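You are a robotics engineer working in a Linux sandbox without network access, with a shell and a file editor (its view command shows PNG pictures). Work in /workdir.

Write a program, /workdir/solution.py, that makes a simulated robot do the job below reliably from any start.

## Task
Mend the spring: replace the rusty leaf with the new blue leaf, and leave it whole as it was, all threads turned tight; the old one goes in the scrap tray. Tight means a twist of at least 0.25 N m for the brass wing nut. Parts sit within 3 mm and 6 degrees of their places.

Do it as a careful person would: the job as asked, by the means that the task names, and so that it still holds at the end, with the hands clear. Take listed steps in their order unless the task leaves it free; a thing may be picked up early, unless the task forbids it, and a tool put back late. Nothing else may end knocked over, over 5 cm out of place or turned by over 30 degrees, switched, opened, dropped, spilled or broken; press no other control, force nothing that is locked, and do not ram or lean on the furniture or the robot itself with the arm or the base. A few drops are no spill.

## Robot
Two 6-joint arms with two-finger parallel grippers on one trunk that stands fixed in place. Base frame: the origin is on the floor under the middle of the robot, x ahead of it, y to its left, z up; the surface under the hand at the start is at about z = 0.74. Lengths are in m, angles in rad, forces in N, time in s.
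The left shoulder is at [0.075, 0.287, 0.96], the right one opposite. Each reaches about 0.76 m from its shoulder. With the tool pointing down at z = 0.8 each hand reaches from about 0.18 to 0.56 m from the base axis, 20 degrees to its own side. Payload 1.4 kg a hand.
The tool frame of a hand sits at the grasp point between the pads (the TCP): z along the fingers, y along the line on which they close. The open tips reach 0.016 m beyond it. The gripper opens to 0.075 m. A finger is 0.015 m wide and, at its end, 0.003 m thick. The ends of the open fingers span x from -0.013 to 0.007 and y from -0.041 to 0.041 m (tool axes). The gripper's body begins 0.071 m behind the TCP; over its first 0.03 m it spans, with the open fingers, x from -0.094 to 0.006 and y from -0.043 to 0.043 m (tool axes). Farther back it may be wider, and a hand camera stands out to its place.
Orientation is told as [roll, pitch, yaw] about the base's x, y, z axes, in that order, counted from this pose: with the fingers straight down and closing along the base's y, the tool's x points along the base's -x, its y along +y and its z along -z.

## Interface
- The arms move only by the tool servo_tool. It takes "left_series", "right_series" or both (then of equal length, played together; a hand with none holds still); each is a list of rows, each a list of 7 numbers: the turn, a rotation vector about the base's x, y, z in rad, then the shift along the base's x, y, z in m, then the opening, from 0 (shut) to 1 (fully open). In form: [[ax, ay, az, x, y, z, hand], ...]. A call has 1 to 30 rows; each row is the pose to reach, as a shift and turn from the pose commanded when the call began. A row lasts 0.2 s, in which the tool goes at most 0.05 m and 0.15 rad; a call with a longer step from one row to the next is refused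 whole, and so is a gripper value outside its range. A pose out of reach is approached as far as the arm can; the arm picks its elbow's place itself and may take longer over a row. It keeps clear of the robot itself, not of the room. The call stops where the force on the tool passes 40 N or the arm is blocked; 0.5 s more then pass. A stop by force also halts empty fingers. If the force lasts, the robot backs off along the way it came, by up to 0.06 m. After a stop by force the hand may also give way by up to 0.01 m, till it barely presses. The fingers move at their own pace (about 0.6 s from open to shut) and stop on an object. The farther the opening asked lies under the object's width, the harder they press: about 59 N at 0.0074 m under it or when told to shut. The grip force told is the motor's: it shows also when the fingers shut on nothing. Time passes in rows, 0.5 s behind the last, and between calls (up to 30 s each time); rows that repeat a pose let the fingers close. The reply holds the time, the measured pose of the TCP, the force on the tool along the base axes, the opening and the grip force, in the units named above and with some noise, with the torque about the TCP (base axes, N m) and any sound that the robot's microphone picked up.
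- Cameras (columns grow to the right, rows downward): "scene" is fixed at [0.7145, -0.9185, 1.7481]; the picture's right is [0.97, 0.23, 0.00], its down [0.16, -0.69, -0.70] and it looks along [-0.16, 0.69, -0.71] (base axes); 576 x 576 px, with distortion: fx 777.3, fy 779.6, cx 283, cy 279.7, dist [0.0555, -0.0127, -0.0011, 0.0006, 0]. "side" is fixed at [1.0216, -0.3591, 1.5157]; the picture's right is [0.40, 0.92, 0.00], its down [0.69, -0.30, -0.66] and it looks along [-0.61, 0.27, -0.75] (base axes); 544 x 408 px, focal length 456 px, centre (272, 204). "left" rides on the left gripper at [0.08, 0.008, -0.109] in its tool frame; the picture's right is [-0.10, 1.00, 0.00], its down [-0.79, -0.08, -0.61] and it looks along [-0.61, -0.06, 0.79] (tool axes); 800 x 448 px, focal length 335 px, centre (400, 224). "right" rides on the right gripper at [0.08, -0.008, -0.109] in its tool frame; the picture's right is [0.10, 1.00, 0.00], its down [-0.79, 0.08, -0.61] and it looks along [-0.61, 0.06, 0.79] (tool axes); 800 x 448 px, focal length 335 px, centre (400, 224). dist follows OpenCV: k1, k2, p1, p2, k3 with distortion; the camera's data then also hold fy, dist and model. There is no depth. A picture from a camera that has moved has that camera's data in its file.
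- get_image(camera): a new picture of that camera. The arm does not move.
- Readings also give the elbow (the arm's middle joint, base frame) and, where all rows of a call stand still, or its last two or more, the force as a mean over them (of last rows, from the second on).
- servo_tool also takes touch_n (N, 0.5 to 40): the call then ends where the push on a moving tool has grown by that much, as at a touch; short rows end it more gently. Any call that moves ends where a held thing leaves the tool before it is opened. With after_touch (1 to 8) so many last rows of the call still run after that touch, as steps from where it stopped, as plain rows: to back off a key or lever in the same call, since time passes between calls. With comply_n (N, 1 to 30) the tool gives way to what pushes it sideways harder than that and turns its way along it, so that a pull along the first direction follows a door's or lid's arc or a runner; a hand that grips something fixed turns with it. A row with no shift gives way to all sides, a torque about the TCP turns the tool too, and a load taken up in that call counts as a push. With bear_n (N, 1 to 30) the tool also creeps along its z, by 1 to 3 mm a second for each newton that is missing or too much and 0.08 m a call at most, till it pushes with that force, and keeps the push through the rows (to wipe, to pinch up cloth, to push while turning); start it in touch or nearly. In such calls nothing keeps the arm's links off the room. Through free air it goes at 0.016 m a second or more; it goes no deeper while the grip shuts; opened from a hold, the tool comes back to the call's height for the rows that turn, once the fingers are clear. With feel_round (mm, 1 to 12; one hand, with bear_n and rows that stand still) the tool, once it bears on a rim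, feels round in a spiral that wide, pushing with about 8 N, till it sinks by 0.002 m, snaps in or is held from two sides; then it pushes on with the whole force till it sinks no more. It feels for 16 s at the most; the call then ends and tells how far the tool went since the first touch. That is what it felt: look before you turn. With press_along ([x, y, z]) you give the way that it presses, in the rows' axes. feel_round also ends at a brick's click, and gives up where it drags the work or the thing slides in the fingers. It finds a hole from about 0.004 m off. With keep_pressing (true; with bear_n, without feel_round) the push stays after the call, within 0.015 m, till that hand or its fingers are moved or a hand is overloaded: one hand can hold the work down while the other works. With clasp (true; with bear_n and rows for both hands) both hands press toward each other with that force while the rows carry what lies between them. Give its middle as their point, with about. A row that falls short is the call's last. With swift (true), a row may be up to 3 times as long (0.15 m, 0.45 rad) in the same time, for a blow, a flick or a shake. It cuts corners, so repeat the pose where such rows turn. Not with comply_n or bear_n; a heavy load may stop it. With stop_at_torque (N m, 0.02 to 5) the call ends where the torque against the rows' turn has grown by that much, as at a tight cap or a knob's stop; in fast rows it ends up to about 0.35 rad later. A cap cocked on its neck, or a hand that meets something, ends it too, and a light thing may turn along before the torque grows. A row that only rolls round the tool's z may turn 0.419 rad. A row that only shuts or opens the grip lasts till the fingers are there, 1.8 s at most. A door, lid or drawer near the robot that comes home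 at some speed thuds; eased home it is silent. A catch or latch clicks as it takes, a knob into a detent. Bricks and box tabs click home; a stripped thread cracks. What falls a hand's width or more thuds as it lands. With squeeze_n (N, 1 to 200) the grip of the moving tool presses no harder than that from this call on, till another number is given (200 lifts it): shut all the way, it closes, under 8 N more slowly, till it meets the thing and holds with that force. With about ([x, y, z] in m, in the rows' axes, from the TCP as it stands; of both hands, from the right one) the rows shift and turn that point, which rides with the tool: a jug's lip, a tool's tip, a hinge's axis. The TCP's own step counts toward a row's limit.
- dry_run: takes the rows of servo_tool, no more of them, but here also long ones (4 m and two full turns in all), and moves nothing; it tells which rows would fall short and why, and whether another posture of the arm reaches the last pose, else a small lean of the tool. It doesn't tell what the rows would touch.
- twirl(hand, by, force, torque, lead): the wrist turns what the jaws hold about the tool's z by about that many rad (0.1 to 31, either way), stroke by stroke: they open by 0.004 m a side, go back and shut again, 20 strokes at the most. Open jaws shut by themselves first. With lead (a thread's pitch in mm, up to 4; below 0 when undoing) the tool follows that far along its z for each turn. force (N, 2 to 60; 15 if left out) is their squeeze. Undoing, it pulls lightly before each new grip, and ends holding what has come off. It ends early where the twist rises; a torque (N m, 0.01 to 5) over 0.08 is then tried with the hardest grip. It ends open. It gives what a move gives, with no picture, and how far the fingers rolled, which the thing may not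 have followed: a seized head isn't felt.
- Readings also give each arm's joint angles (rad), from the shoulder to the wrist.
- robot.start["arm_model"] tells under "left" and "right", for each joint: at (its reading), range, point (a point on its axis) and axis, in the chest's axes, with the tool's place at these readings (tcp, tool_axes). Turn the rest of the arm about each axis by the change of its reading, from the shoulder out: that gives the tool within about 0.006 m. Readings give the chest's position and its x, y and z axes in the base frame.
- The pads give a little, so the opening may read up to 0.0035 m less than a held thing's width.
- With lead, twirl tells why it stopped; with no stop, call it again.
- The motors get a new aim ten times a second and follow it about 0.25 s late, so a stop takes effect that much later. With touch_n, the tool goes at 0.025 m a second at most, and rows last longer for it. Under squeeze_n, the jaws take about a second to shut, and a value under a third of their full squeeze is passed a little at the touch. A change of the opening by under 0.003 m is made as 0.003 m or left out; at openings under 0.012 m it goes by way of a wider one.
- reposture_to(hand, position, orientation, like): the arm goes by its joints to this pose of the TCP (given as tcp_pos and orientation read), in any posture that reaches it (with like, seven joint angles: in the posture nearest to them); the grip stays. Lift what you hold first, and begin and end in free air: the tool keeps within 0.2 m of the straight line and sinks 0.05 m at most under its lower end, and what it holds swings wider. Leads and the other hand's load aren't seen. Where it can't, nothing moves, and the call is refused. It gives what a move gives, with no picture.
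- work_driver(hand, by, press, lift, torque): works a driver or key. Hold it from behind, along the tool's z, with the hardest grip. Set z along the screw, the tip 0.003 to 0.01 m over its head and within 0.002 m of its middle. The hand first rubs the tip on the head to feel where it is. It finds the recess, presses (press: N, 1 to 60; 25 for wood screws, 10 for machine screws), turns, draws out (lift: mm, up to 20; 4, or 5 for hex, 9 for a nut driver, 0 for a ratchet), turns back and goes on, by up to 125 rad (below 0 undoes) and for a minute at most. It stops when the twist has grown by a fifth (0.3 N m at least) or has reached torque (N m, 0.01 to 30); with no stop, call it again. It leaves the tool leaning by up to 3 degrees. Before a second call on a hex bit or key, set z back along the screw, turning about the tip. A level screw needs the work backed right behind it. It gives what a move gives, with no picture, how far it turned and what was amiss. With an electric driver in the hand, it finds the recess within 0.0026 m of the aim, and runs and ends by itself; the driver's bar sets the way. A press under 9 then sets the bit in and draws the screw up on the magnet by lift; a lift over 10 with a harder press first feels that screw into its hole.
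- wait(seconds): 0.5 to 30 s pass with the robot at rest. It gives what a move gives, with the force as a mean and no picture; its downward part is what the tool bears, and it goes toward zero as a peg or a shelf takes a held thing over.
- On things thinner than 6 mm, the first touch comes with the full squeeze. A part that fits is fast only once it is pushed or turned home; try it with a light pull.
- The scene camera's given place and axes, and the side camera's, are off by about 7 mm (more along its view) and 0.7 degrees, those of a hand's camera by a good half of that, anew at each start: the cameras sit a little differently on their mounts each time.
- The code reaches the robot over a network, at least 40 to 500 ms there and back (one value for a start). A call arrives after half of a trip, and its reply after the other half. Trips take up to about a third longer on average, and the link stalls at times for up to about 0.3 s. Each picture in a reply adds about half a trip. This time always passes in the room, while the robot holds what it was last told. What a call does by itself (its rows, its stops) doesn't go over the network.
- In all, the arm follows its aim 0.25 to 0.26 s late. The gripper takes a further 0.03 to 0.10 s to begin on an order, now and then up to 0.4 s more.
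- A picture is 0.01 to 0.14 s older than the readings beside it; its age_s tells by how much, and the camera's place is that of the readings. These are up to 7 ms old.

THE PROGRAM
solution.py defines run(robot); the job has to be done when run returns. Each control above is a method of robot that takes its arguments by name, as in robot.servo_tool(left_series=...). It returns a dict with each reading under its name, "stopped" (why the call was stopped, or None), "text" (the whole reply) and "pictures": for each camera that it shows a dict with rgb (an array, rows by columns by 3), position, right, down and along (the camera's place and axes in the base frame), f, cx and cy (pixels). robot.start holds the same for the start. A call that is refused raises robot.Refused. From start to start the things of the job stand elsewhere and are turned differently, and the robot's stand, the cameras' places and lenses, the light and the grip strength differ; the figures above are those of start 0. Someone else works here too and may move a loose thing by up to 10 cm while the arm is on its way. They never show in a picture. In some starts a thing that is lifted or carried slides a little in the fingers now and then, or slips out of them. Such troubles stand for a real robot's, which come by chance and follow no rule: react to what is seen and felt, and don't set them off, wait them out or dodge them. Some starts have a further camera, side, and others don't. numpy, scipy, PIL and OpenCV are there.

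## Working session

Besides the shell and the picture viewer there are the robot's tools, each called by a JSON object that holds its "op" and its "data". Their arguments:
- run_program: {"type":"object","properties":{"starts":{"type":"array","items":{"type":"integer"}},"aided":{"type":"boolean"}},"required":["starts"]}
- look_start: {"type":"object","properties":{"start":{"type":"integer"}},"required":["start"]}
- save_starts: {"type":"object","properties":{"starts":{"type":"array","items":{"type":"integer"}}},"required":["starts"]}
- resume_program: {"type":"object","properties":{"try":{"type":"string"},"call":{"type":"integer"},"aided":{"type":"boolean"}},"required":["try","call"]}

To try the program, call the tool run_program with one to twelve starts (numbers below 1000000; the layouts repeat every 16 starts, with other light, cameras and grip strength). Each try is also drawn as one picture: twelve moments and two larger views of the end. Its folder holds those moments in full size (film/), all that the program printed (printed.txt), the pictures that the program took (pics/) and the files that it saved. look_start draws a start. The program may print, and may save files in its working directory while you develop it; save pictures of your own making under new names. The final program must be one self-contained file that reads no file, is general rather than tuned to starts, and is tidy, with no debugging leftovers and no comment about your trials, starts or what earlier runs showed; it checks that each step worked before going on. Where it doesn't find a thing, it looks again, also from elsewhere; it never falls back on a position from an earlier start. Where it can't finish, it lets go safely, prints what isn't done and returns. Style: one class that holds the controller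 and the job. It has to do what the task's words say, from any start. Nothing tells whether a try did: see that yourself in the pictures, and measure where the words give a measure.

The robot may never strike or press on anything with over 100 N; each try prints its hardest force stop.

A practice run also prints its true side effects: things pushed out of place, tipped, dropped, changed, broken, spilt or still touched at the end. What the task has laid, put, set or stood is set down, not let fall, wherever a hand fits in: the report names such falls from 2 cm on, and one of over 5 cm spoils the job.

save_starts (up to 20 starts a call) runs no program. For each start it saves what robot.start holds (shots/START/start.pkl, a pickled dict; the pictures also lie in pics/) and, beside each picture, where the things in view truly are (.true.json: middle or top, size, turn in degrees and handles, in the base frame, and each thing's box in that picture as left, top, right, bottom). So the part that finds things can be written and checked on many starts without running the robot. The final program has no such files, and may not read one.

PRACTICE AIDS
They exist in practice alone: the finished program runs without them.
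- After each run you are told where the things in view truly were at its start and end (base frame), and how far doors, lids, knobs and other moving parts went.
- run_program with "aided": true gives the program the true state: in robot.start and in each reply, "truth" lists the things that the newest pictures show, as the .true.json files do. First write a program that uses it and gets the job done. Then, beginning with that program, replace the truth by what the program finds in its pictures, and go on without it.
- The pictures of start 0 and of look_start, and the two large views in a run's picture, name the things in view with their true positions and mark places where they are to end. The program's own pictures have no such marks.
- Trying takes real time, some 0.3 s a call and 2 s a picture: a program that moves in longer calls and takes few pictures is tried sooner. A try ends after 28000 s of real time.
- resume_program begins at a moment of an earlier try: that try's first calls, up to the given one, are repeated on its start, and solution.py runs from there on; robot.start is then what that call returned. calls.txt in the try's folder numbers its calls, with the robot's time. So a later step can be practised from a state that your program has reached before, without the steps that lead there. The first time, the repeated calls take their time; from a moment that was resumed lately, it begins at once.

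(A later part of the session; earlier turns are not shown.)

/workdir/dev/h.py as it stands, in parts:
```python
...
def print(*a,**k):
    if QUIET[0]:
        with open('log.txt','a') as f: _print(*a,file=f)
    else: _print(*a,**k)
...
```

{"op": "run_program", "data": {"starts": [1408,1409,1410,1411,1412,1413,1414,1415,1416,1417,1418,1419]}}

```text
start 1408: the program ran to its end; ended at 1606 s after 645 calls; force stops 0; side effects: none; picture: runs/075_start1408/film.png
truly, at the start (base frame, m): long black leaf middle [0.47, 0.046, 0.804], turned -45.0 degrees; blue leaf middle [0.281, 0.096, 0.749], turned -50.0 degrees; short black leaf middle [0.47, 0.046, 0.826], turned -45.0 degrees; red clip pin middle [0.389, 0.118, 0.824], turned -45.0 degrees; red clip pin middle [0.542, -0.035, 0.824], turned -45.0 degrees; brass wing nut middle [0.47, 0.046, 0.844], turned -45.0 degrees; rusty leaf middle [0.47, 0.046, 0.815], turned -45.0 degrees; scrap top [0.566, -0.24, 0.744], turned -45.0 degrees; scrap tray middle [0.566, -0.24, 0.752], turned -45.0 degrees
truly, at the end (base frame, m): long black leaf middle [0.47, 0.046, 0.804], turned -45.0 degrees; blue leaf middle [0.471, 0.046, 0.815], turned -45.0 degrees; short black leaf middle [0.471, 0.046, 0.826], turned -45.0 degrees; red clip pin middle [0.389, 0.117, 0.824], turned -45.0 degrees; red clip pin middle [0.542, -0.035, 0.824], turned -45.0 degrees; brass wing nut middle [0.47, 0.046, 0.844], turned 28.0 degrees; rusty leaf middle [0.564, -0.239, 0.753], turned 139.0 degrees; scrap top [0.566, -0.24, 0.744], turned -45.0 degrees; scrap tray middle [0.566, -0.24, 0.752], turned -45.0 degrees; leaflet middle [0.69, 0.267, 0.873], turned -39.0 degrees
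Trouble: no hand can get at the rusty leaf
The spring is mended.

start 1409: the program ran to its end; ended at 1107 s after 544 calls; force stops 0; side effects: none; picture: runs/075_start1409/film.png
truly, at the start (base frame, m): long black leaf middle [0.435, 0.223, 0.804], turned -45.0 degrees; blue leaf middle [0.24, 0.177, 0.749], turned -36.0 degrees; short black leaf middle [0.435, 0.223, 0.826], turned -45.0 degrees; red clip pin middle [0.354, 0.294, 0.824], turned -45.0 degrees; red clip pin middle [0.507, 0.142, 0.824], turned -45.0 degrees; brass wing nut middle [0.435, 0.223, 0.844], turned -45.0 degrees; rusty leaf middle [0.435, 0.223, 0.815], turned -45.0 degrees; scrap top [0.53, -0.064, 0.744], turned -45.0 degrees; scrap tray middle [0.53, -0.064, 0.752], turned -45.0 degrees; leaflet middle [0.594, 0.416, 0.873], turned -63.0 degrees
truly, at the end (base frame, m): long black leaf middle [0.435, 0.223, 0.804], turned -45.0 degrees; blue leaf middle [0.434, 0.223, 0.815], turned -45.0 degrees; short black leaf middle [0.434, 0.223, 0.826], turned -45.0 degrees; red clip pin middle [0.353, 0.295, 0.824], turned -45.0 degrees; red clip pin middle [0.506, 0.142, 0.824], turned -45.0 degrees; brass wing nut middle [0.435, 0.223, 0.844], turned 44.0 degrees; rusty leaf middle [0.528, -0.061, 0.753], turned -45.0 degrees; scrap top [0.53, -0.064, 0.744], turned -45.0 degrees; leaflet middle [0.594, 0.416, 0.873], turned -63.0 degrees
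The spring is mended.

start 1410: the program ran to its end; ended at 1138 s after 546 calls; force stops 0; side effects: none; picture: runs/075_start1410/film.png
truly, at the start (base frame, m): long black leaf middle [0.399, 0.188, 0.804], turned -45.0 degrees; blue leaf middle [0.267, 0.146, 0.749], turned -37.0 degrees; short black leaf middle [0.399, 0.188, 0.826], turned -45.0 degrees; red clip pin middle [0.318, 0.259, 0.824], turned -45.0 degrees; red clip pin middle [0.471, 0.107, 0.824], turned -45.0 degrees; brass wing nut middle [0.399, 0.188, 0.844], turned -45.0 degrees; rusty leaf middle [0.399, 0.188, 0.815], turned -45.0 degrees; scrap top [0.495, -0.099, 0.744], turned -45.0 degrees; scrap tray middle [0.495, -0.099, 0.752], turned -45.0 degrees; leaflet middle [0.5, 0.343, 0.873], turned -56.0 degrees
truly, at the end (base frame, m): long black leaf middle [0.399, 0.188, 0.804], turned -45.0 degrees; blue leaf middle [0.399, 0.187, 0.815], turned -45.0 degrees; short black leaf middle [0.399, 0.187, 0.826], turned -45.0 degrees; red clip pin middle [0.318, 0.259, 0.824], turned -45.0 degrees; red clip pin middle [0.471, 0.107, 0.824], turned -45.0 degrees; brass wing nut middle [0.399, 0.188, 0.844], turned 36.0 degrees; rusty leaf middle [0.487, -0.091, 0.753], turned -45.0 degrees; scrap top [0.495, -0.099, 0.744], turned -45.0 degrees; leaflet middle [0.5, 0.343, 0.873], turned -56.0 degrees; scrap tray middle [0.495, -0.099, 0.752], turned -45.0 degrees
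The spring is mended.

start 1411: the program ran to its end; ended at 1104 s after 500 calls; force stops 0; side effects: none; picture: runs/075_start1411/film.png
truly, at the start (base frame, m): long black leaf middle [0.47, 0.258, 0.804], turned -45.0 degrees; blue leaf middle [0.209, 0.439, 0.749], turned -51.0 degrees; short black leaf middle [0.47, 0.258, 0.826], turned -45.0 degrees; red clip pin middle [0.389, 0.33, 0.824], turned -45.0 degrees; red clip pin middle [0.542, 0.177, 0.824], turned -45.0 degrees; brass wing nut middle [0.47, 0.258, 0.844], turned -45.0 degrees; rusty leaf middle [0.47, 0.258, 0.815], turned -45.0 degrees; scrap top [0.566, -0.028, 0.744], turned -45.0 degrees; leaflet middle [0.561, 0.487, 0.873], turned -66.0 degrees; scrap tray middle [0.566, -0.028, 0.752], turned -45.0 degrees
truly, at the end (base frame, m): long black leaf middle [0.47, 0.258, 0.804], turned -45.0 degrees; blue leaf middle [0.47, 0.258, 0.815], turned -45.0 degrees; short black leaf middle [0.471, 0.258, 0.826], turned -45.0 degrees; red clip pin middle [0.389, 0.33, 0.824], turned -45.0 degrees; red clip pin middle [0.541, 0.177, 0.824], turned -44.0 degrees; brass wing nut middle [0.47, 0.258, 0.844], turned 55.0 degrees; rusty leaf middle [0.558, -0.024, 0.753], turned -45.0 degrees; scrap top [0.566, -0.028, 0.744], turned -45.0 degrees; leaflet middle [0.561, 0.487, 0.873], turned -66.0 degrees
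The spring is mended.

start 1412: the program ran to its end; ended at 1157 s after 553 calls; force stops 0; side effects: none; picture: runs/075_start1412/film.png
truly, at the start (base frame, m): long black leaf middle [0.435, 0.223, 0.804], turned -45.0 degrees; blue leaf middle [0.305, 0.289, 0.749], turned -139.0 degrees; short black leaf middle [0.435, 0.223, 0.826], turned -45.0 degrees; red clip pin middle [0.354, 0.294, 0.824], turned -45.0 degrees; red clip pin middle [0.507, 0.142, 0.824], turned -45.0 degrees; brass wing nut middle [0.435, 0.223, 0.844], turned -45.0 degrees; rusty leaf middle [0.435, 0.223, 0.815], turned -45.0 degrees; scrap top [0.53, -0.064, 0.744], turned -45.0 degrees; scrap tray middle [0.53, -0.064, 0.752], turned -45.0 degrees; leaflet middle [0.662, 0.426, 0.873], turned -35.0 degrees
truly, at the end (base frame, m): long black leaf middle [0.435, 0.223, 0.804], turned -45.0 degrees; blue leaf middle [0.435, 0.222, 0.815], turned 135.0 degrees; short black leaf middle [0.436, 0.223, 0.826], turned -45.0 degrees; red clip pin middle [0.353, 0.294, 0.824], turned -45.0 degrees; red clip pin middle [0.506, 0.142, 0.824], turned -45.0 degrees; brass wing nut middle [0.435, 0.223, 0.844], turned 50.0 degrees; rusty leaf middle [0.525, -0.063, 0.753], turned -45.0 degrees; scrap top [0.53, -0.064, 0.744], turned -45.0 degrees; leaflet middle [0.662, 0.426, 0.873], turned -35.0 degrees
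Trouble: stopped in row 9 (left hand): the held thing left the tool; the commanded pose is now the measured one
The spring is mended.

start 1413: the program ran to its end; ended at 1094 s after 534 calls; force stops 0; side effects: none; picture: runs/075_start1413/film.png
truly, at the start (base frame, m): long black leaf middle [0.4, 0.117, 0.804], turned -45.0 degrees; blue leaf middle [0.277, 0.191, 0.749], turned 37.0 degrees; short black leaf middle [0.4, 0.117, 0.826], turned -45.0 degrees; red clip pin middle [0.318, 0.188, 0.824], turned -45.0 degrees; red clip pin middle [0.471, 0.036, 0.824], turned -45.0 degrees; brass wing nut middle [0.4, 0.117, 0.844], turned -45.0 degrees; rusty leaf middle [0.4, 0.117, 0.815], turned -45.0 degrees; scrap top [0.426, -0.066, 0.744], turned 144.0 degrees; scrap tray middle [0.426, -0.066, 0.752], turned 144.0 degrees; leaflet middle [0.524, 0.385, 0.873], turned -43.0 degrees
truly, at the end (base frame, m): long black leaf middle [0.4, 0.117, 0.804], turned -45.0 degrees; blue leaf middle [0.399, 0.117, 0.815], turned 135.0 degrees; short black leaf middle [0.399, 0.117, 0.826], turned -45.0 degrees; red clip pin middle [0.318, 0.189, 0.824], turned -65.0 degrees; red clip pin middle [0.471, 0.036, 0.824], turned -45.0 degrees; brass wing nut middle [0.4, 0.117, 0.844], turned 22.0 degrees; rusty leaf middle [0.421, -0.065, 0.753], turned -40.0 degrees; scrap top [0.426, -0.066, 0.744], turned 144.0 degrees; leaflet middle [0.524, 0.385, 0.873], turned -43.0 degrees; scrap tray middle [0.426, -0.066, 0.752], turned 144.0 degrees
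The spring is mended.

start 1414: the program ran to its end; ended at 1263 s after 614 calls; force stops 0; side effects: none; picture: runs/075_start1414/film.png
truly, at the start (base frame, m): long black leaf middle [0.47, 0.046, 0.804], turned -45.0 degrees; blue leaf middle [0.255, 0.145, 0.749], turned -39.0 degrees; short black leaf middle [0.47, 0.046, 0.826], turned -45.0 degrees; red clip pin middle [0.389, 0.118, 0.824], turned -45.0 degrees; red clip pin middle [0.542, -0.035, 0.824], turned -45.0 degrees; brass wing nut middle [0.47, 0.046, 0.844], turned -45.0 degrees; rusty leaf middle [0.47, 0.046, 0.815], turned -45.0 degrees; scrap top [0.566, -0.24, 0.744], turned -45.0 degrees; scrap tray middle [0.566, -0.24, 0.752], turned -45.0 degrees
truly, at the end (base frame, m): long black leaf middle [0.47, 0.046, 0.804], turned -45.0 degrees; blue leaf middle [0.47, 0.046, 0.815], turned -45.0 degrees; short black leaf middle [0.469, 0.046, 0.826], turned -45.0 degrees; red clip pin middle [0.39, 0.117, 0.824], turned -44.0 degrees; red clip pin middle [0.542, -0.035, 0.824], turned -45.0 degrees; brass wing nut middle [0.47, 0.046, 0.844], turned 28.0 degrees; rusty leaf middle [0.558, -0.242, 0.753], turned 139.0 degrees; scrap top [0.566, -0.24, 0.744], turned -45.0 degrees; scrap tray middle [0.566, -0.24, 0.752], turned -45.0 degrees
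The spring is mended.

start 1415: the program ran to its end; ended at 1829 s after 701 calls; force stops 0; side effects: none; picture: runs/075_start1415/film.png
truly, at the start (base frame, m): long black leaf middle [0.435, 0.152, 0.804], turned -45.0 degrees; blue leaf middle [0.343, 0.187, 0.749], turned -132.0 degrees; short black leaf middle [0.435, 0.152, 0.826], turned -45.0 degrees; red clip pin middle [0.354, 0.224, 0.824], turned -45.0 degrees; red clip pin middle [0.507, 0.071, 0.824], turned -45.0 degrees; brass wing nut middle [0.435, 0.152, 0.844], turned -45.0 degrees; rusty leaf middle [0.435, 0.152, 0.815], turned -45.0 degrees; scrap top [0.53, -0.134, 0.744], turned -45.0 degrees; scrap tray middle [0.53, -0.134, 0.752], turned -45.0 degrees; leaflet middle [0.614, 0.338, 0.873], turned -46.0 degrees
truly, at the end (base frame, m): long black leaf middle [0.435, 0.152, 0.804], turned -45.0 degrees; blue leaf middle [0.435, 0.152, 0.815], turned -45.0 degrees; short black leaf middle [0.434, 0.152, 0.826], turned -45.0 degrees; red clip pin middle [0.354, 0.223, 0.824], turned -44.0 degrees; red clip pin middle [0.506, 0.071, 0.824], turned -45.0 degrees; brass wing nut middle [0.435, 0.152, 0.844], turned 37.0 degrees; rusty leaf middle [0.511, -0.146, 0.753], turned 131.0 degrees; scrap top [0.516, -0.152, 0.744], turned -53.0 degrees; leaflet middle [0.614, 0.339, 0.873], turned -46.0 degrees; scrap tray middle [0.516, -0.152, 0.752], turned -53.0 degrees
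Trouble: stopped in row 7 (left hand): the held thing left the tool; the commanded pose is now the measured one
Trouble: the rusty leaf is not where it was
Trouble: the rusty leaf is not where it was
Trouble: something is in the left hand's way
Trouble: the tray is not where it was
The spring is mended.

start 1416: the program ran to its end; ended at 1144 s after 551 calls; force stops 0; side effects: none; picture: runs/075_start1416/film.png
truly, at the start (base frame, m): long black leaf middle [0.4, 0.187, 0.804], turned -45.0 degrees; blue leaf middle [0.348, 0.264, 0.749], turned -133.0 degrees; short black leaf middle [0.4, 0.187, 0.826], turned -45.0 degrees; red clip pin middle [0.318, 0.259, 0.824], turned -45.0 degrees; red clip pin middle [0.471, 0.106, 0.824], turned -45.0 degrees; brass wing nut middle [0.4, 0.187, 0.844], turned -45.0 degrees; rusty leaf middle [0.4, 0.187, 0.815], turned -45.0 degrees; scrap top [0.495, -0.099, 0.744], turned -45.0 degrees; scrap tray middle [0.495, -0.099, 0.752], turned -45.0 degrees; leaflet middle [0.651, 0.402, 0.873], turned -46.0 degrees
truly, at the end (base frame, m): long black leaf middle [0.4, 0.187, 0.804], turned -45.0 degrees; blue leaf middle [0.4, 0.187, 0.815], turned 135.0 degrees; short black leaf middle [0.399, 0.187, 0.826], turned -45.0 degrees; red clip pin middle [0.318, 0.258, 0.824], turned -44.0 degrees; red clip pin middle [0.471, 0.106, 0.824], turned -44.0 degrees; brass wing nut middle [0.4, 0.187, 0.844], turned 38.0 degrees; rusty leaf middle [0.491, -0.092, 0.753], turned -45.0 degrees; scrap top [0.495, -0.099, 0.744], turned -45.0 degrees; leaflet middle [0.651, 0.402, 0.873], turned -46.0 degrees; scrap tray middle [0.495, -0.099, 0.752], turned -45.0 degrees
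The spring is mended.

start 1417: the program ran to its end; ended at 1294 s after 651 calls; force stops 0; side effects: none; picture: runs/075_start1417/film.png
truly, at the start (base frame, m): long black leaf middle [0.47, 0.117, 0.804], turned -45.0 degrees; blue leaf middle [0.263, 0.12, 0.749], turned -48.0 degrees; short black leaf middle [0.47, 0.117, 0.826], turned -45.0 degrees; red clip pin middle [0.389, 0.189, 0.824], turned -45.0 degrees; red clip pin middle [0.542, 0.036, 0.824], turned -45.0 degrees; brass wing nut middle [0.47, 0.117, 0.844], turned -45.0 degrees; rusty leaf middle [0.47, 0.117, 0.815], turned -45.0 degrees; scrap top [0.566, -0.169, 0.744], turned -45.0 degrees; scrap tray middle [0.566, -0.169, 0.752], turned -45.0 degrees; leaflet middle [0.58, 0.308, 0.873], turned -25.0 degrees
truly, at the end (base frame, m): long black leaf middle [0.47, 0.117, 0.804], turned -45.0 degrees; blue leaf middle [0.47, 0.118, 0.815], turned -45.0 degrees; short black leaf middle [0.47, 0.117, 0.826], turned -45.0 degrees; red clip pin middle [0.389, 0.189, 0.824], turned -45.0 degrees; red clip pin middle [0.542, 0.036, 0.824], turned -45.0 degrees; brass wing nut middle [0.47, 0.117, 0.844], turned 31.0 degrees; rusty leaf middle [0.572, -0.169, 0.753], turned 139.0 degrees; scrap top [0.566, -0.169, 0.744], turned -45.0 degrees; leaflet middle [0.58, 0.308, 0.873], turned -25.0 degrees; scrap tray middle [0.566, -0.169, 0.752], turned -45.0 degrees
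The spring is mended.

start 1418: the program ran to its end; ended at 1365 s after 616 calls; force stops 0; side effects: none; picture: runs/075_start1418/film.png
truly, at the start (base frame, m): long black leaf middle [0.47, 0.046, 0.804], turned -45.0 degrees; blue leaf middle [0.259, 0.111, 0.749], turned -38.0 degrees; short black leaf middle [0.47, 0.046, 0.826], turned -45.0 degrees; red clip pin middle [0.389, 0.118, 0.824], turned -45.0 degrees; red clip pin middle [0.542, -0.035, 0.824], turned -45.0 degrees; brass wing nut middle [0.47, 0.046, 0.844], turned -45.0 degrees; rusty leaf middle [0.47, 0.046, 0.815], turned -45.0 degrees; scrap top [0.566, -0.24, 0.744], turned -45.0 degrees; scrap tray middle [0.566, -0.24, 0.752], turned -45.0 degrees; leaflet middle [0.594, 0.259, 0.873], turned -45.0 degrees
truly, at the end (base frame, m): long black leaf middle [0.47, 0.046, 0.804], turned -45.0 degrees; blue leaf middle [0.471, 0.046, 0.815], turned -45.0 degrees; short black leaf middle [0.47, 0.046, 0.826], turned -45.0 degrees; red clip pin middle [0.389, 0.118, 0.824], turned -46.0 degrees; red clip pin middle [0.542, -0.035, 0.824], turned -44.0 degrees; brass wing nut middle [0.47, 0.046, 0.844], turned 34.0 degrees; rusty leaf middle [0.556, -0.232, 0.753], turned -41.0 degrees; scrap top [0.566, -0.24, 0.744], turned -45.0 degrees; leaflet middle [0.594, 0.259, 0.873], turned -45.0 degrees; scrap tray middle [0.566, -0.24, 0.752], turned -45.0 degrees
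Trouble: something is in the right hand's way
The spring is mended.

start 1419: the program ran to its end; ended at 1195 s after 564 calls; force stops 0; side effects: none; picture: runs/075_start1419/film.png
truly, at the start (base frame, m): long black leaf middle [0.4, 0.258, 0.804], turned -45.0 degrees; blue leaf middle [0.169, 0.404, 0.749], turned -62.0 degrees; short black leaf middle [0.4, 0.258, 0.826], turned -45.0 degrees; red clip pin middle [0.318, 0.33, 0.824], turned -45.0 degrees; red clip pin middle [0.471, 0.177, 0.824], turned -45.0 degrees; brass wing nut middle [0.4, 0.258, 0.844], turned -45.0 degrees; rusty leaf middle [0.4, 0.258, 0.815], turned -45.0 degrees; scrap top [0.422, 0.081, 0.744], turned -43.0 degrees; leaflet middle [0.491, 0.47, 0.873], turned -65.0 degrees; scrap tray middle [0.422, 0.081, 0.752], turned -43.0 degrees
truly, at the end (base frame, m): long black leaf middle [0.4, 0.258, 0.804], turned -45.0 degrees; blue leaf middle [0.399, 0.258, 0.815], turned 135.0 degrees; short black leaf middle [0.4, 0.258, 0.826], turned -45.0 degrees; red clip pin middle [0.318, 0.33, 0.824], turned -45.0 degrees; red clip pin middle [0.471, 0.177, 0.824], turned -45.0 degrees; brass wing nut middle [0.4, 0.258, 0.844], turned 50.0 degrees; rusty leaf middle [0.421, 0.082, 0.753], turned -46.0 degrees; scrap top [0.422, 0.081, 0.744], turned -42.0 degrees; leaflet middle [0.491, 0.471, 0.873], turned -65.0 degrees; scrap tray middle [0.422, 0.081, 0.752], turned -42.0 degrees
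Trouble: stopped in row 3 (left hand): the held thing left the tool; the commanded pose is now the measured one
The spring is mended.
```

View /workdir/runs/075_start1413/film.png

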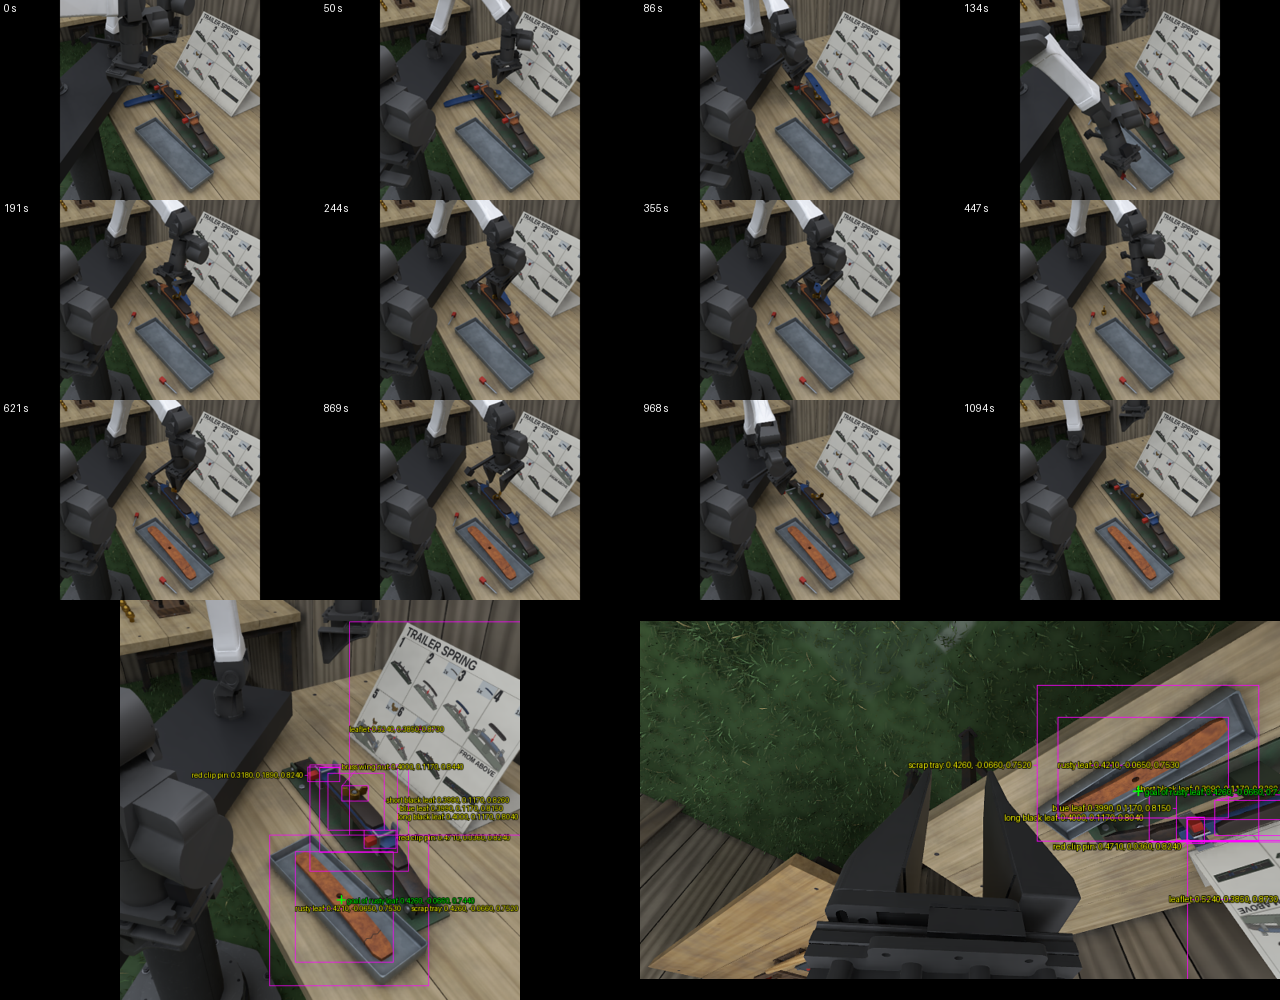

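View /workdir/runs/075_start1415/film.png

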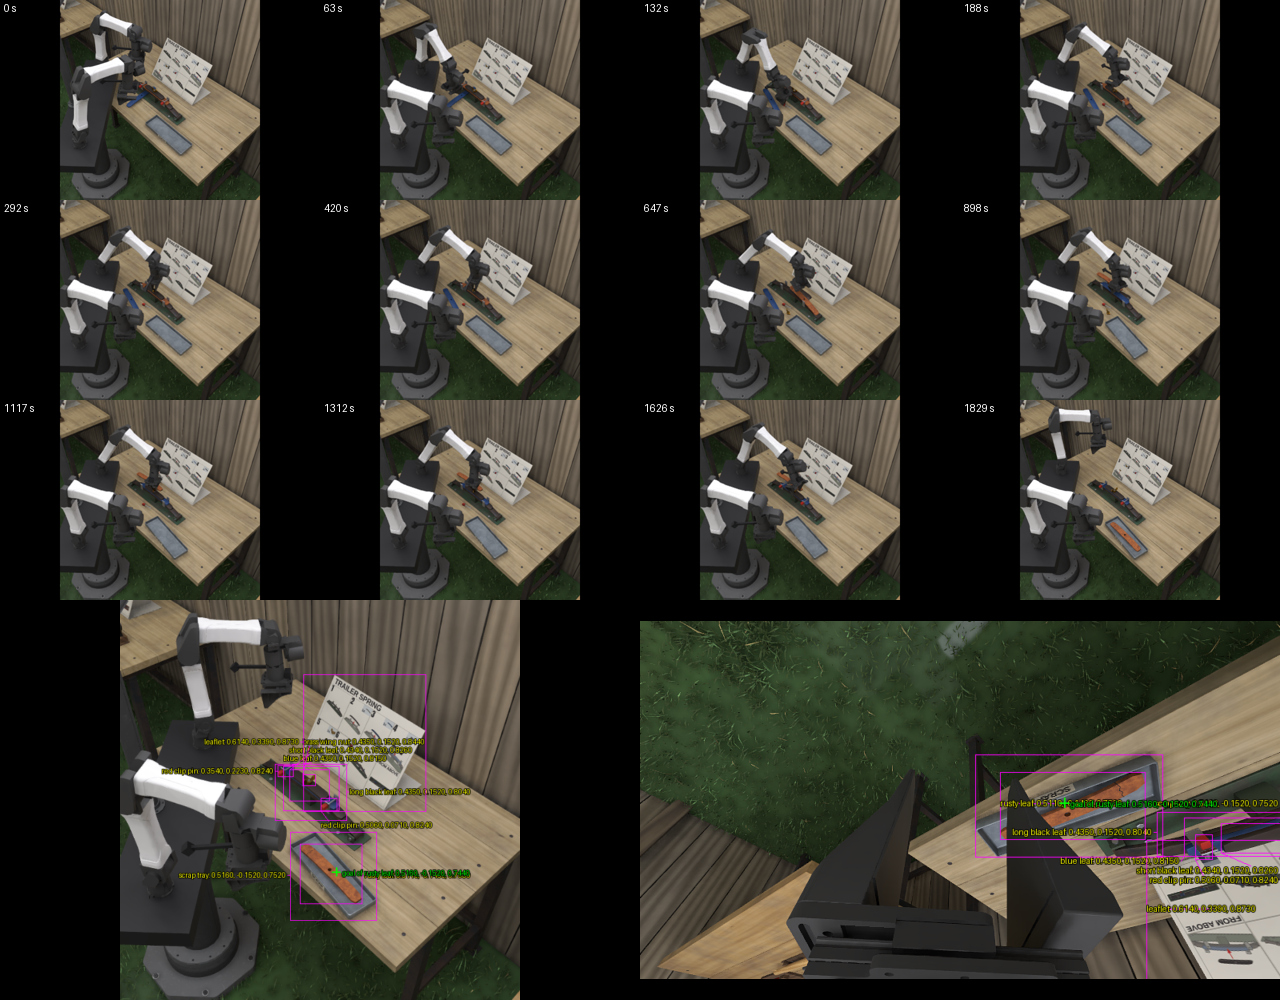

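```bash
cd /workdir; cp solution.py sol_v3.py; ls runs/075_start1413 | head; ls runs/075_start1413/pics | tail -12; cat dev/lg.sh; sed -n 735,790p solution.py
```

```text
calls.txt
film
film.png
pics
printed.txt
solution.py
536_left.json
536_left.png
540_right.json
540_right.png
542_right.json
542_right.png
548_right.json
548_right.png
563_right.json
563_right.png
584_left.json
584_left.png
# lg.sh RUN FROM TO : log between two calls, compact
awk -v a=$2 -v b=$3 '/^  #/{n=substr($1,2)+0} /^    fit [0-9]/{n=substr($2,1,3)+0; if(length($2)>9&&substr($2,4,1)!="_")n=substr($2,1,4)+0} n>=a&&n<=b' /workdir/runs/$1/log.txt | grep "^  #\|^    fit\|^    meas\|^Trouble\|^===\|^  plan" | sed 's/^ *//;s/_left//;s/  */ /g;s/score /s/;s/agree /a/;s/ [0-9.]*s$//;s/ t[0-9]* / /;s/ M \[[^]]*\]//;s/\([0-9]\)\.\([] ]\)/\1\2/g;s/ | [-0-9. ]*\] F/] F/' | cut -c1-${4:-130}
    which it falls upright and likenesses, turns after which it looks much the same.
    """
    return SimpleNamespace(shape=shape, home=home, lies=lies, fitted=fitted, pose=home if fitted else None, floor=0.0,
                           spot=None, last_seen=shift(y=-120), weight=weight, fitters=HANDS, **lies[0], **fitting)


def leaf_part(half_length, material, top, rest_height, fitted=True):
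    """A leaf is held across its middle if it lies arch up or on its back, and by its faces if it is on its edge."""
    shape = leaf_solid(half_length, material)
    handles = [((x, 0), yaw) for x in (0, -35, 35, -65, 65, -100, 100) for yaw in (0, 180) if abs(x) < half_length - 15]
    ramps = [shift(z=39) @ turn("y", side * 2600 / half_length) for side in (1, -1)]
    lies = [dict(rest=rest, width=35.0, opening=53.0, handles=handles, slant=None,
                 likenesses=[np.eye(4), *(inv(rest) @ ramp @ rest for ramp in ramps)],
                 grips=[(lean / 25, inv(rest) @ pinch((0, 0, height), yaw, lean))
                        for yaw in (0, 180) for lean in (0, 10, 18, 25, 31, 36, 40)])
            for rest, height in ((shift(z=rest_height), rest_height - LEAF_BITE), (turn("x", 180), 2.3))]
    core = shift(z=-LEAF_THICKNESS / 2)
    lies.append(dict(rest=tipped(shape, 90), width=8.0, opening=32.0, handles=[], slant=tipped(shape, 47),
                     likenesses=[core @ turn("y", yaw) @ turn("x", roll) @ inv(core)
                                 for yaw in (0, 180) for roll in (0, -32, 32)],
                     grips=[(abs(x) / 8 + lean / 25, core @ turn("x", -90) @ pinch((x, 0, 7), yaw, lean))
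                            for x, yaw, lean in product((0, -9, 9, -18, 18), (0, 180), (0, 18, 35))]))
    return loose_part(shape, shift(z=top), lies, fitted, 0.043 * half_length,
                      way_out=shift(z=35), freedom=np.outer((-4, 4), (0, 0, 0, 0, 0, 1)),
                      play=[spread((0.7, 0.7, 1), (0.7, 0.7, 3)), spread((1, 1, 10), (3, 3, 8)),
                            spread((10, 6, 12), (5, 6, 8))])


def pin_part(x):
    lie = dict(rest=shift(z=7), width=13.0, opening=31.0, handles=[((0, 9), 90), ((0, 9), -90)], slant=None,
               grips=[(abs(lean - 30) / 10, pinch((0, 6, -4.5), 90, lean)) for lean in (25, 30, 35, 40)])
    return loose_part(pin_solid(), shift(x, PIN_HOME_Y, 82.5) @ turn("x", 1.8), [lie],
                      way_out=shift(y=-65), freedom=np.outer((-40, 0), (0, 1, 0, 0, 0, 0)),
                      play=[spread((0.5, 2, 0.4), (0.7, 3, 1)), spread((1, 25, 1), 3)])


def nut_part():
    """The nut is held by its hub while it is upright, and by the tips of its wings while it is tipped over."""
    shape = nut_solid()
    lies = [dict(rest=np.eye(4), width=20.0, opening=62.0, grips=[], slant=None,
                 handles=[((0, 0), yaw) for yaw in (-20, 0, 20, 160, 180, 200)])]
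    for rest in (tipped(shape, 123), tipped(shape, 90, 20), tipped(shape, 90, -20)):
        wing = carry(rest, np.array([0, 0, 15]))[1]
        lies.append(dict(rest=rest, width=48.0, opening=66.0, slant=tipped(shape, 36),
                         handles=[((0, wing), 90), ((0, wing), -90)],
                         grips=[(0.0, inv(rest) @ pinch((0, wing + lean / 14, 2), 90 * side, lean * side))
                                for side in (1, -1) for lean in (-30, -15, 0, 15, 30, 37, 43)]))
    return loose_part(shape, shift(z=92), lies, way_out=shift(z=20),
                      freedom=np.array([(0, 0, 0, 0, 0, -4), (0, 0, 10, 0, 0, 4)]),
                      play=[spread((0.3, 0.3, 1.5), (0.5, 0.5, 10)), spread((0.5, 0.5, 4), (1, 1, 50)),
                            spread((1.5, 1.5, 3), (8, 8, 40))])


def require(condition, trouble):
    if not condition:
        raise RuntimeError(trouble)
```

```bash
cd /workdir; ls runs/075_start1413/pics | grep png | tail -16 | tr '\n' ' '; cat dev/mont.py; tail -5 runs/075_start1413/calls.txt | cut -c1-200; ls runs/075_start1415/film; grep -n "stopped\|left the tool" runs/075_start1415/calls.txt | cut -c1-200 | head -20
```

```text
443_left.png 452_left.png 460_left.png 469_left.png 492_left.png 494_left.png 496_left.png 498_left.png 505_left.png 519_left.png 536_left.png 540_right.png 542_right.png 548_right.png 563_right.png 584_left.png import cv2,sys,numpy as np
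def mont(files,out,cols=2,scale=1.0,crop=None):
    import os
    ims=[]
    if os.path.exists(out): os.remove(out)
    files=[f for f in files if not isinstance(f,str) or os.path.exists(f)]
    for f in files:
        im=cv2.imread(f) if isinstance(f,str) else f
        if crop: im=im[crop[1]:crop[3],crop[0]:crop[2]]
        im=cv2.resize(im,None,fx=scale,fy=scale,interpolation=cv2.INTER_CUBIC if scale>=1 else cv2.INTER_AREA)
        if isinstance(f,str): cv2.putText(im,f.split('/')[-1][:-4],(5,18),0,.6,(0,255,255),2)
        ims.append(im)
    h=max(i.shape[0] for i in ims);w=max(i.shape[1] for i in ims)
    rows=-(-len(ims)//cols); C=np.zeros((h*rows,w*cols,3),np.uint8)
    for k,i in enumerate(ims): C[k//cols*h:k//cols*h+i.shape[0],k%cols*w:k%cols*w+i.shape[1]]=i
    cv2.imwrite(out,C)
if __name__=='__main__':
    a=sys.argv[1:]; crop=None
    if ',' in a[3]: crop=[int(x) for x in a.pop(3).split(',')]
    mont(a[3:],'/workdir/view/'+a[0]+'.png',int(a[1]),float(a[2]),crop)
530 1079.1 s servo_tool
531 1084.3 s servo_tool
532 1088.7 s servo_tool
533 1088.7 s get_image
534 1094.0 s servo_tool
00_0s.png
01_63s.png
02_132s.png
03_188s.png
04_292s.png
05_420s.png
06_647s.png
07_898s.png
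08_1117s.png
09_1312s.png
10_1626s.png
11_1829s.png
```

```bash
cd /workdir; python3 dev/mont.py a 2 1 runs/075_start1413/pics/{492,519,536,584}_left.png
```

```text
(no output)
```

View /workdir/view/a.png

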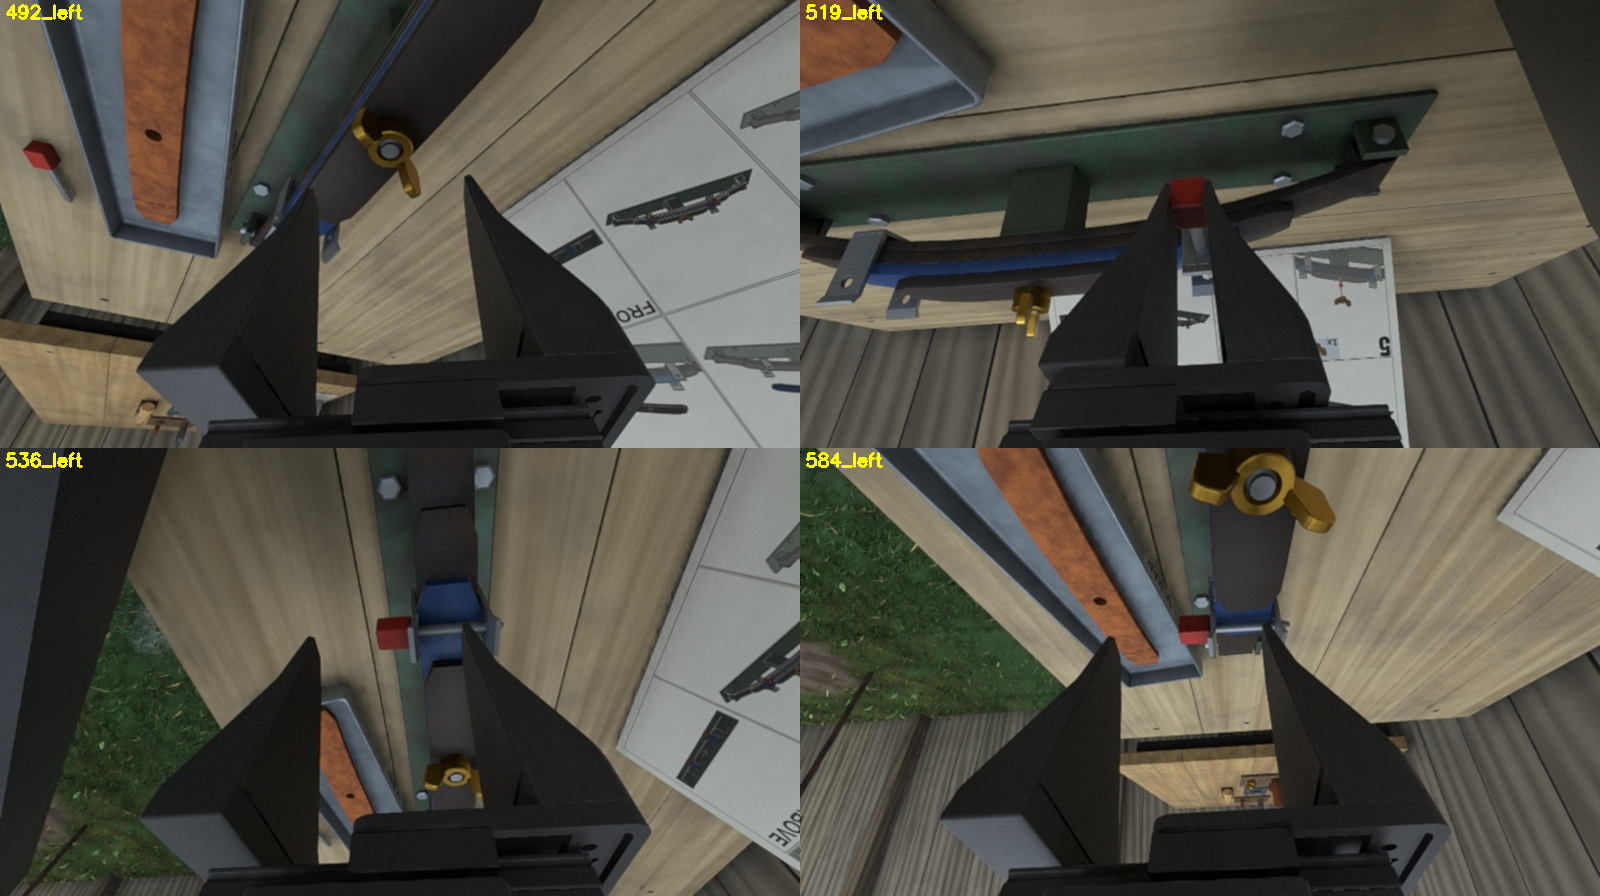

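```bash
cd /workdir; grep -n "def pin_solid" -A8 solution.py; ls runs/075_start1413/pics | grep png | head -40 | tr '\n' ' '; echo; cat runs/075_start1413/printed.txt | head; sed -n 1,3p runs/075_start1413/calls.txt
```

```text
215:def pin_solid():
216-    """A pin along y, with the outer end of its head at the origin."""
217-    point = np.array([rod(2.7, 66, 70, 1)[0], rod(1.5, 66, 70, 1)[1]])
218-    return solid([(RED, box(-6.8, 6.8, 0, 20, -6.8, 6.8)), (STEEL, rod(2.7, 20, 66, 1)), (STEEL, point)])
219-
220-
221-def nut_solid():
222-    wing = prism([(11.3, 4.3), (23.9, 9.6), (23.9, 23.5), (21.4, 24.8), (15, 24.8), (8.7, 12.8)], -2.3, 2.3, 1)
223-    return solid([(BRASS, rod(10.4, 0, 12.4, sides=20)), (BRASS, wing), (BRASS, wing * [-1, 1, 1])])
000_left.png 000_right.png 000_scene.png 000_side.png 004_left.png 007_left.png 011_left.png 014_scene.png 015_right.png 016_left.png 017_side.png 020_left.png 022_left.png 036_left.png 039_left.png 047_left.png 057_left.png 061_right.png 068_right.png 078_right.png 082_left.png 092_left.png 102_left.png 111_left.png 121_left.png 132_left.png 144_left.png 153_left.png 162_left.png 171_left.png 182_left.png 193_left.png 204_left.png 210_left.png 220_left.png 223_left.png 229_left.png 239_left.png 242_left.png 248_left.png 
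The spring is mended.
1 9.5 s servo_tool
2 11.4 s servo_tool
3 11.4 s get_image
```

```bash
cd /workdir; python3 dev/mont.py a 3 0.66 runs/075_start1413/pics/{039,047,057,494,496,498,505,519,536}_left.png
```

```text
(no output)
```

View /workdir/view/a.png

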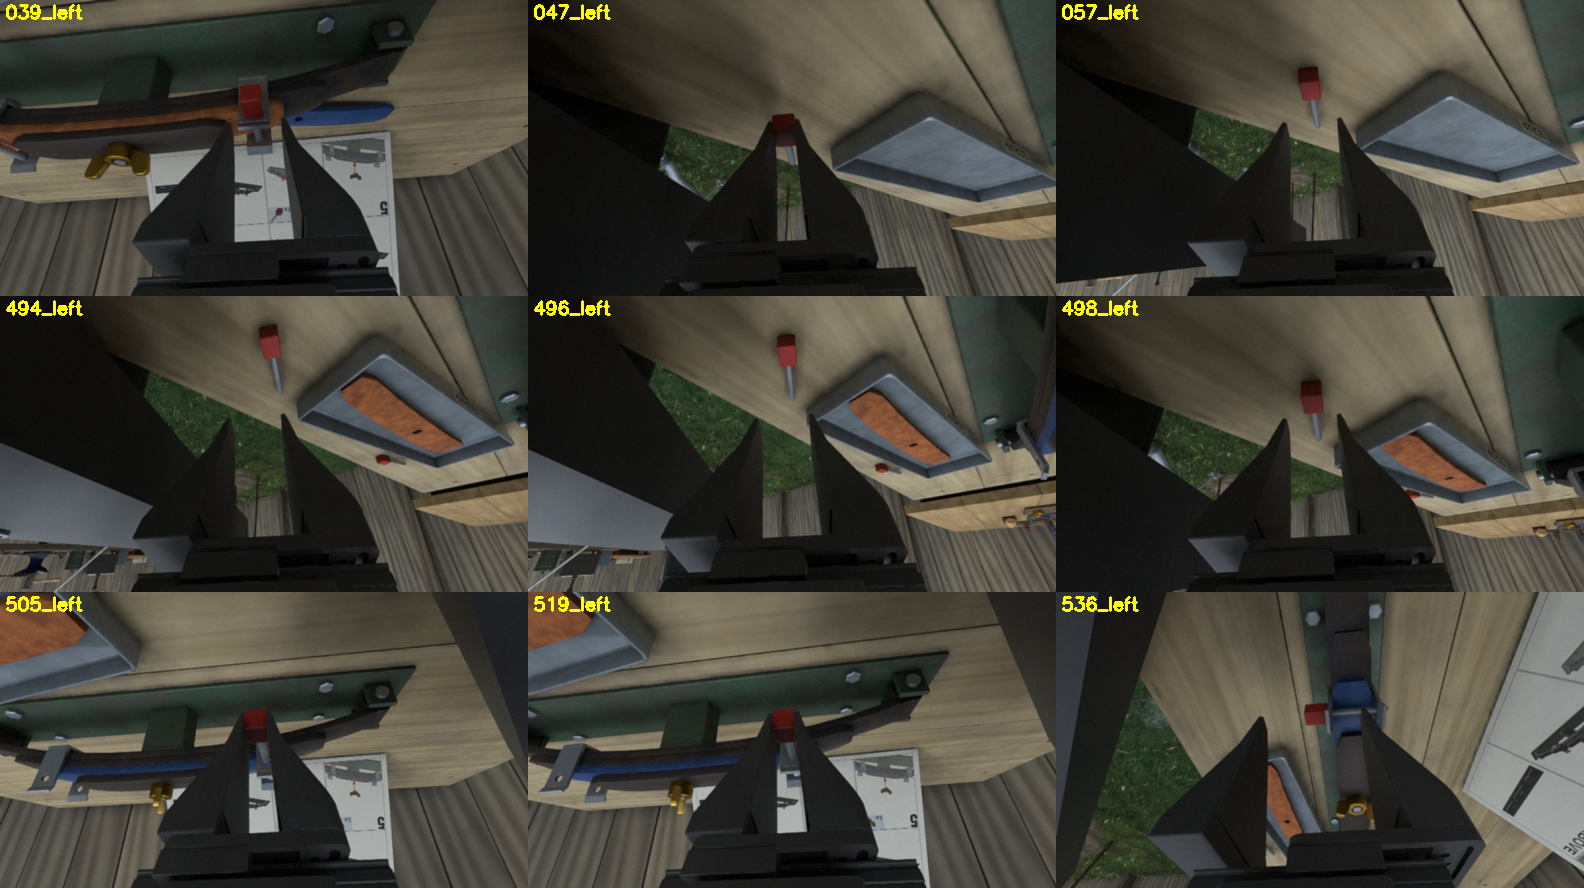

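```bash
cd /workdir; python3 -c "
import cv2;print(cv2.imread('runs/075_start1413/film/04_191s.png').shape)"; python3 dev/mont.py a 4 2.5 140,270,280,400 runs/075_start1413/film/0[3-9]*.png runs/075_start1413/film/10*.png
```

```text
(400, 640, 3)
```

View /workdir/view/a.png

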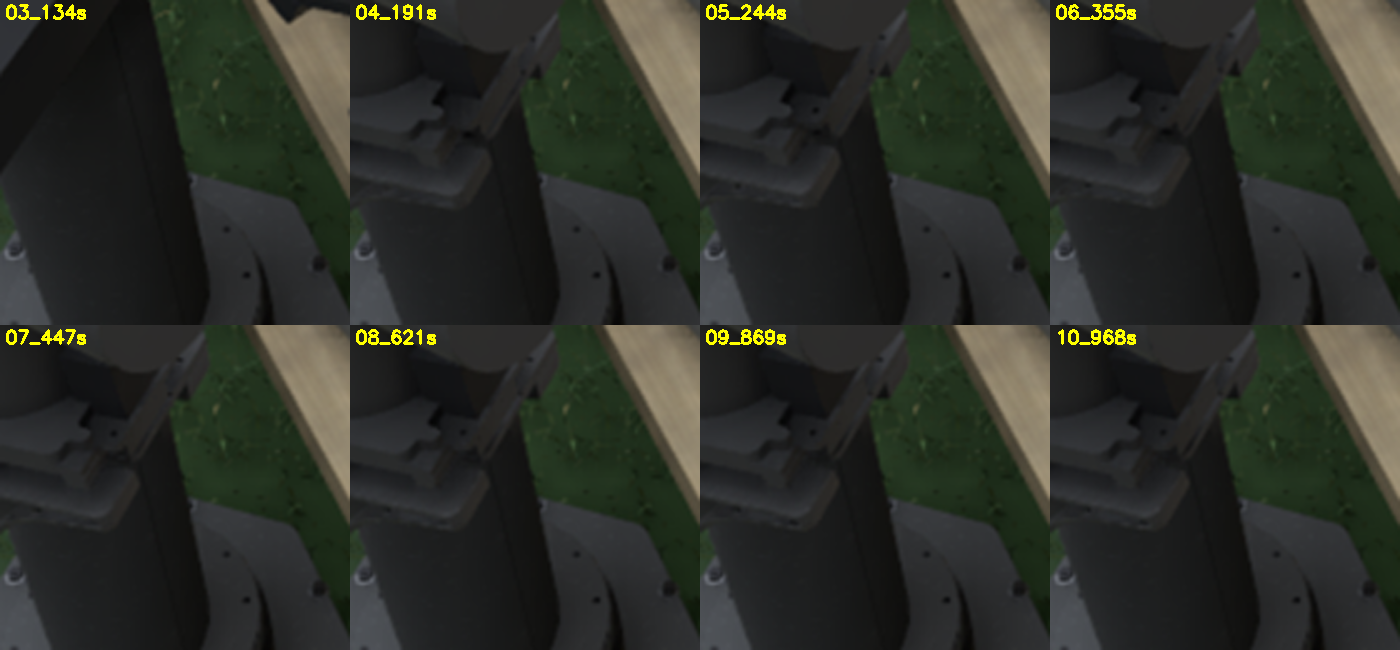

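```bash
cd /workdir; python3 dev/mont.py a 4 3.5 230,190,330,280 runs/075_start1413/film/0[3-9]*.png runs/075_start1413/film/10*.png
```

```text
(no output)
```

View /workdir/view/a.png

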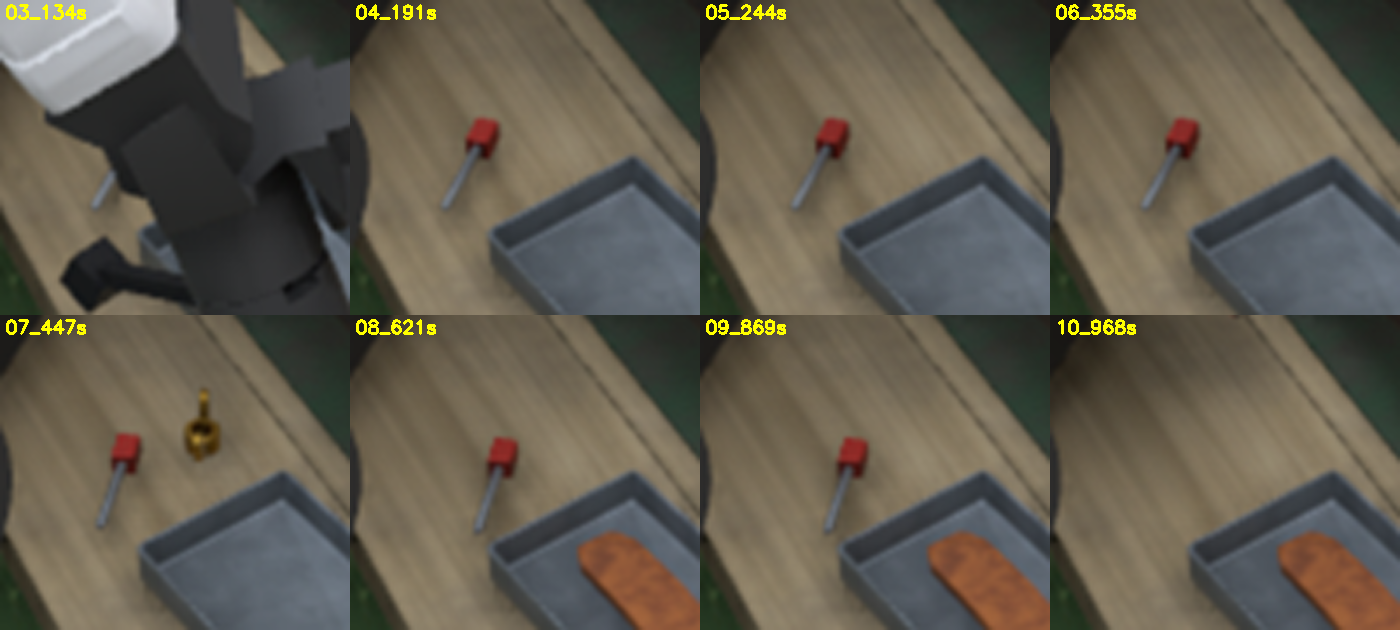

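```bash
cd /workdir; awk '$2>600 && $2<900' runs/075_start1415/calls.txt | grep -c .; awk '$2>600 && $2<900 && /get_image/{printf "%s:%s ",$1,$2}' runs/075_start1415/calls.txt; echo; ls runs/075_start1415/pics | grep png | tr '\n' ' '
```

```text
95
226:602.5 239:633.9 242:647.9 246:659.3 248:682.3 250:714.3 252:726.7 254:738.8 257:757.9 259:765.9 261:769.9 292:836.9 295:853.6 297:856.8 304:870.8 306:875.4 316:892.2 
000_left.png 000_right.png 000_scene.png 000_side.png 004_left.png 007_left.png 011_left.png 014_scene.png 015_right.png 016_left.png 017_side.png 020_left.png 022_left.png 038_left.png 041_left.png 047_left.png 057_left.png 063_right.png 070_right.png 079_right.png 084_left.png 093_left.png 104_left.png 113_left.png 123_left.png 132_left.png 145_left.png 154_left.png 163_left.png 174_left.png 185_left.png 199_left.png 213_left.png 218_left.png 230_left.png 232_left.png 239_left.png 263_left.png 265_left.png 279_right.png 283_left.png 287_left.png 290_left.png 292_left.png 295_left.png 297_left.png 300_left.png 303_left.png 305_left.png 337_left.png 341_left.png 343_left.png 350_left.png 352_left.png 362_left.png 372_left.png 374_left.png 376_left.png 378_left.png 389_left.png 391_left.png 393_left.png 400_left.png 403_left.png 412_left.png 419_left.png 421_left.png 423_left.png 429_left.png 443_left.png 446_left.png 453_left.png 459_left.png 469_left.png 479_left.png 489_left.png 500_left.png 509_left.png 521_left.png 529_left.png 538_left.png 546_left.png 554_left.png 563_left.png 584_left.png 586_left.png 588_left.png 601_left.png 612_left.png 632_left.png 635_right.png 638_right.png 647_right.png 661_right.png 681_left.png 684_right.png 696_left.png 699_right.png 709_left.png 711_left.png 714_left.png 719_left.png 729_left.png 734_right.png 736_right.png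 738_right.png 740_right.png 746_right.png 760_right.png 
```

```bash
cd /workdir; R=runs/075_start1415/pics; python3 dev/mont.py a 3 0.62 $R/{263,265}_left.png $R/279_right.png $R/{283,287,290,292,295,297,300,303,305}_left.png
```

```text
(no output)
```

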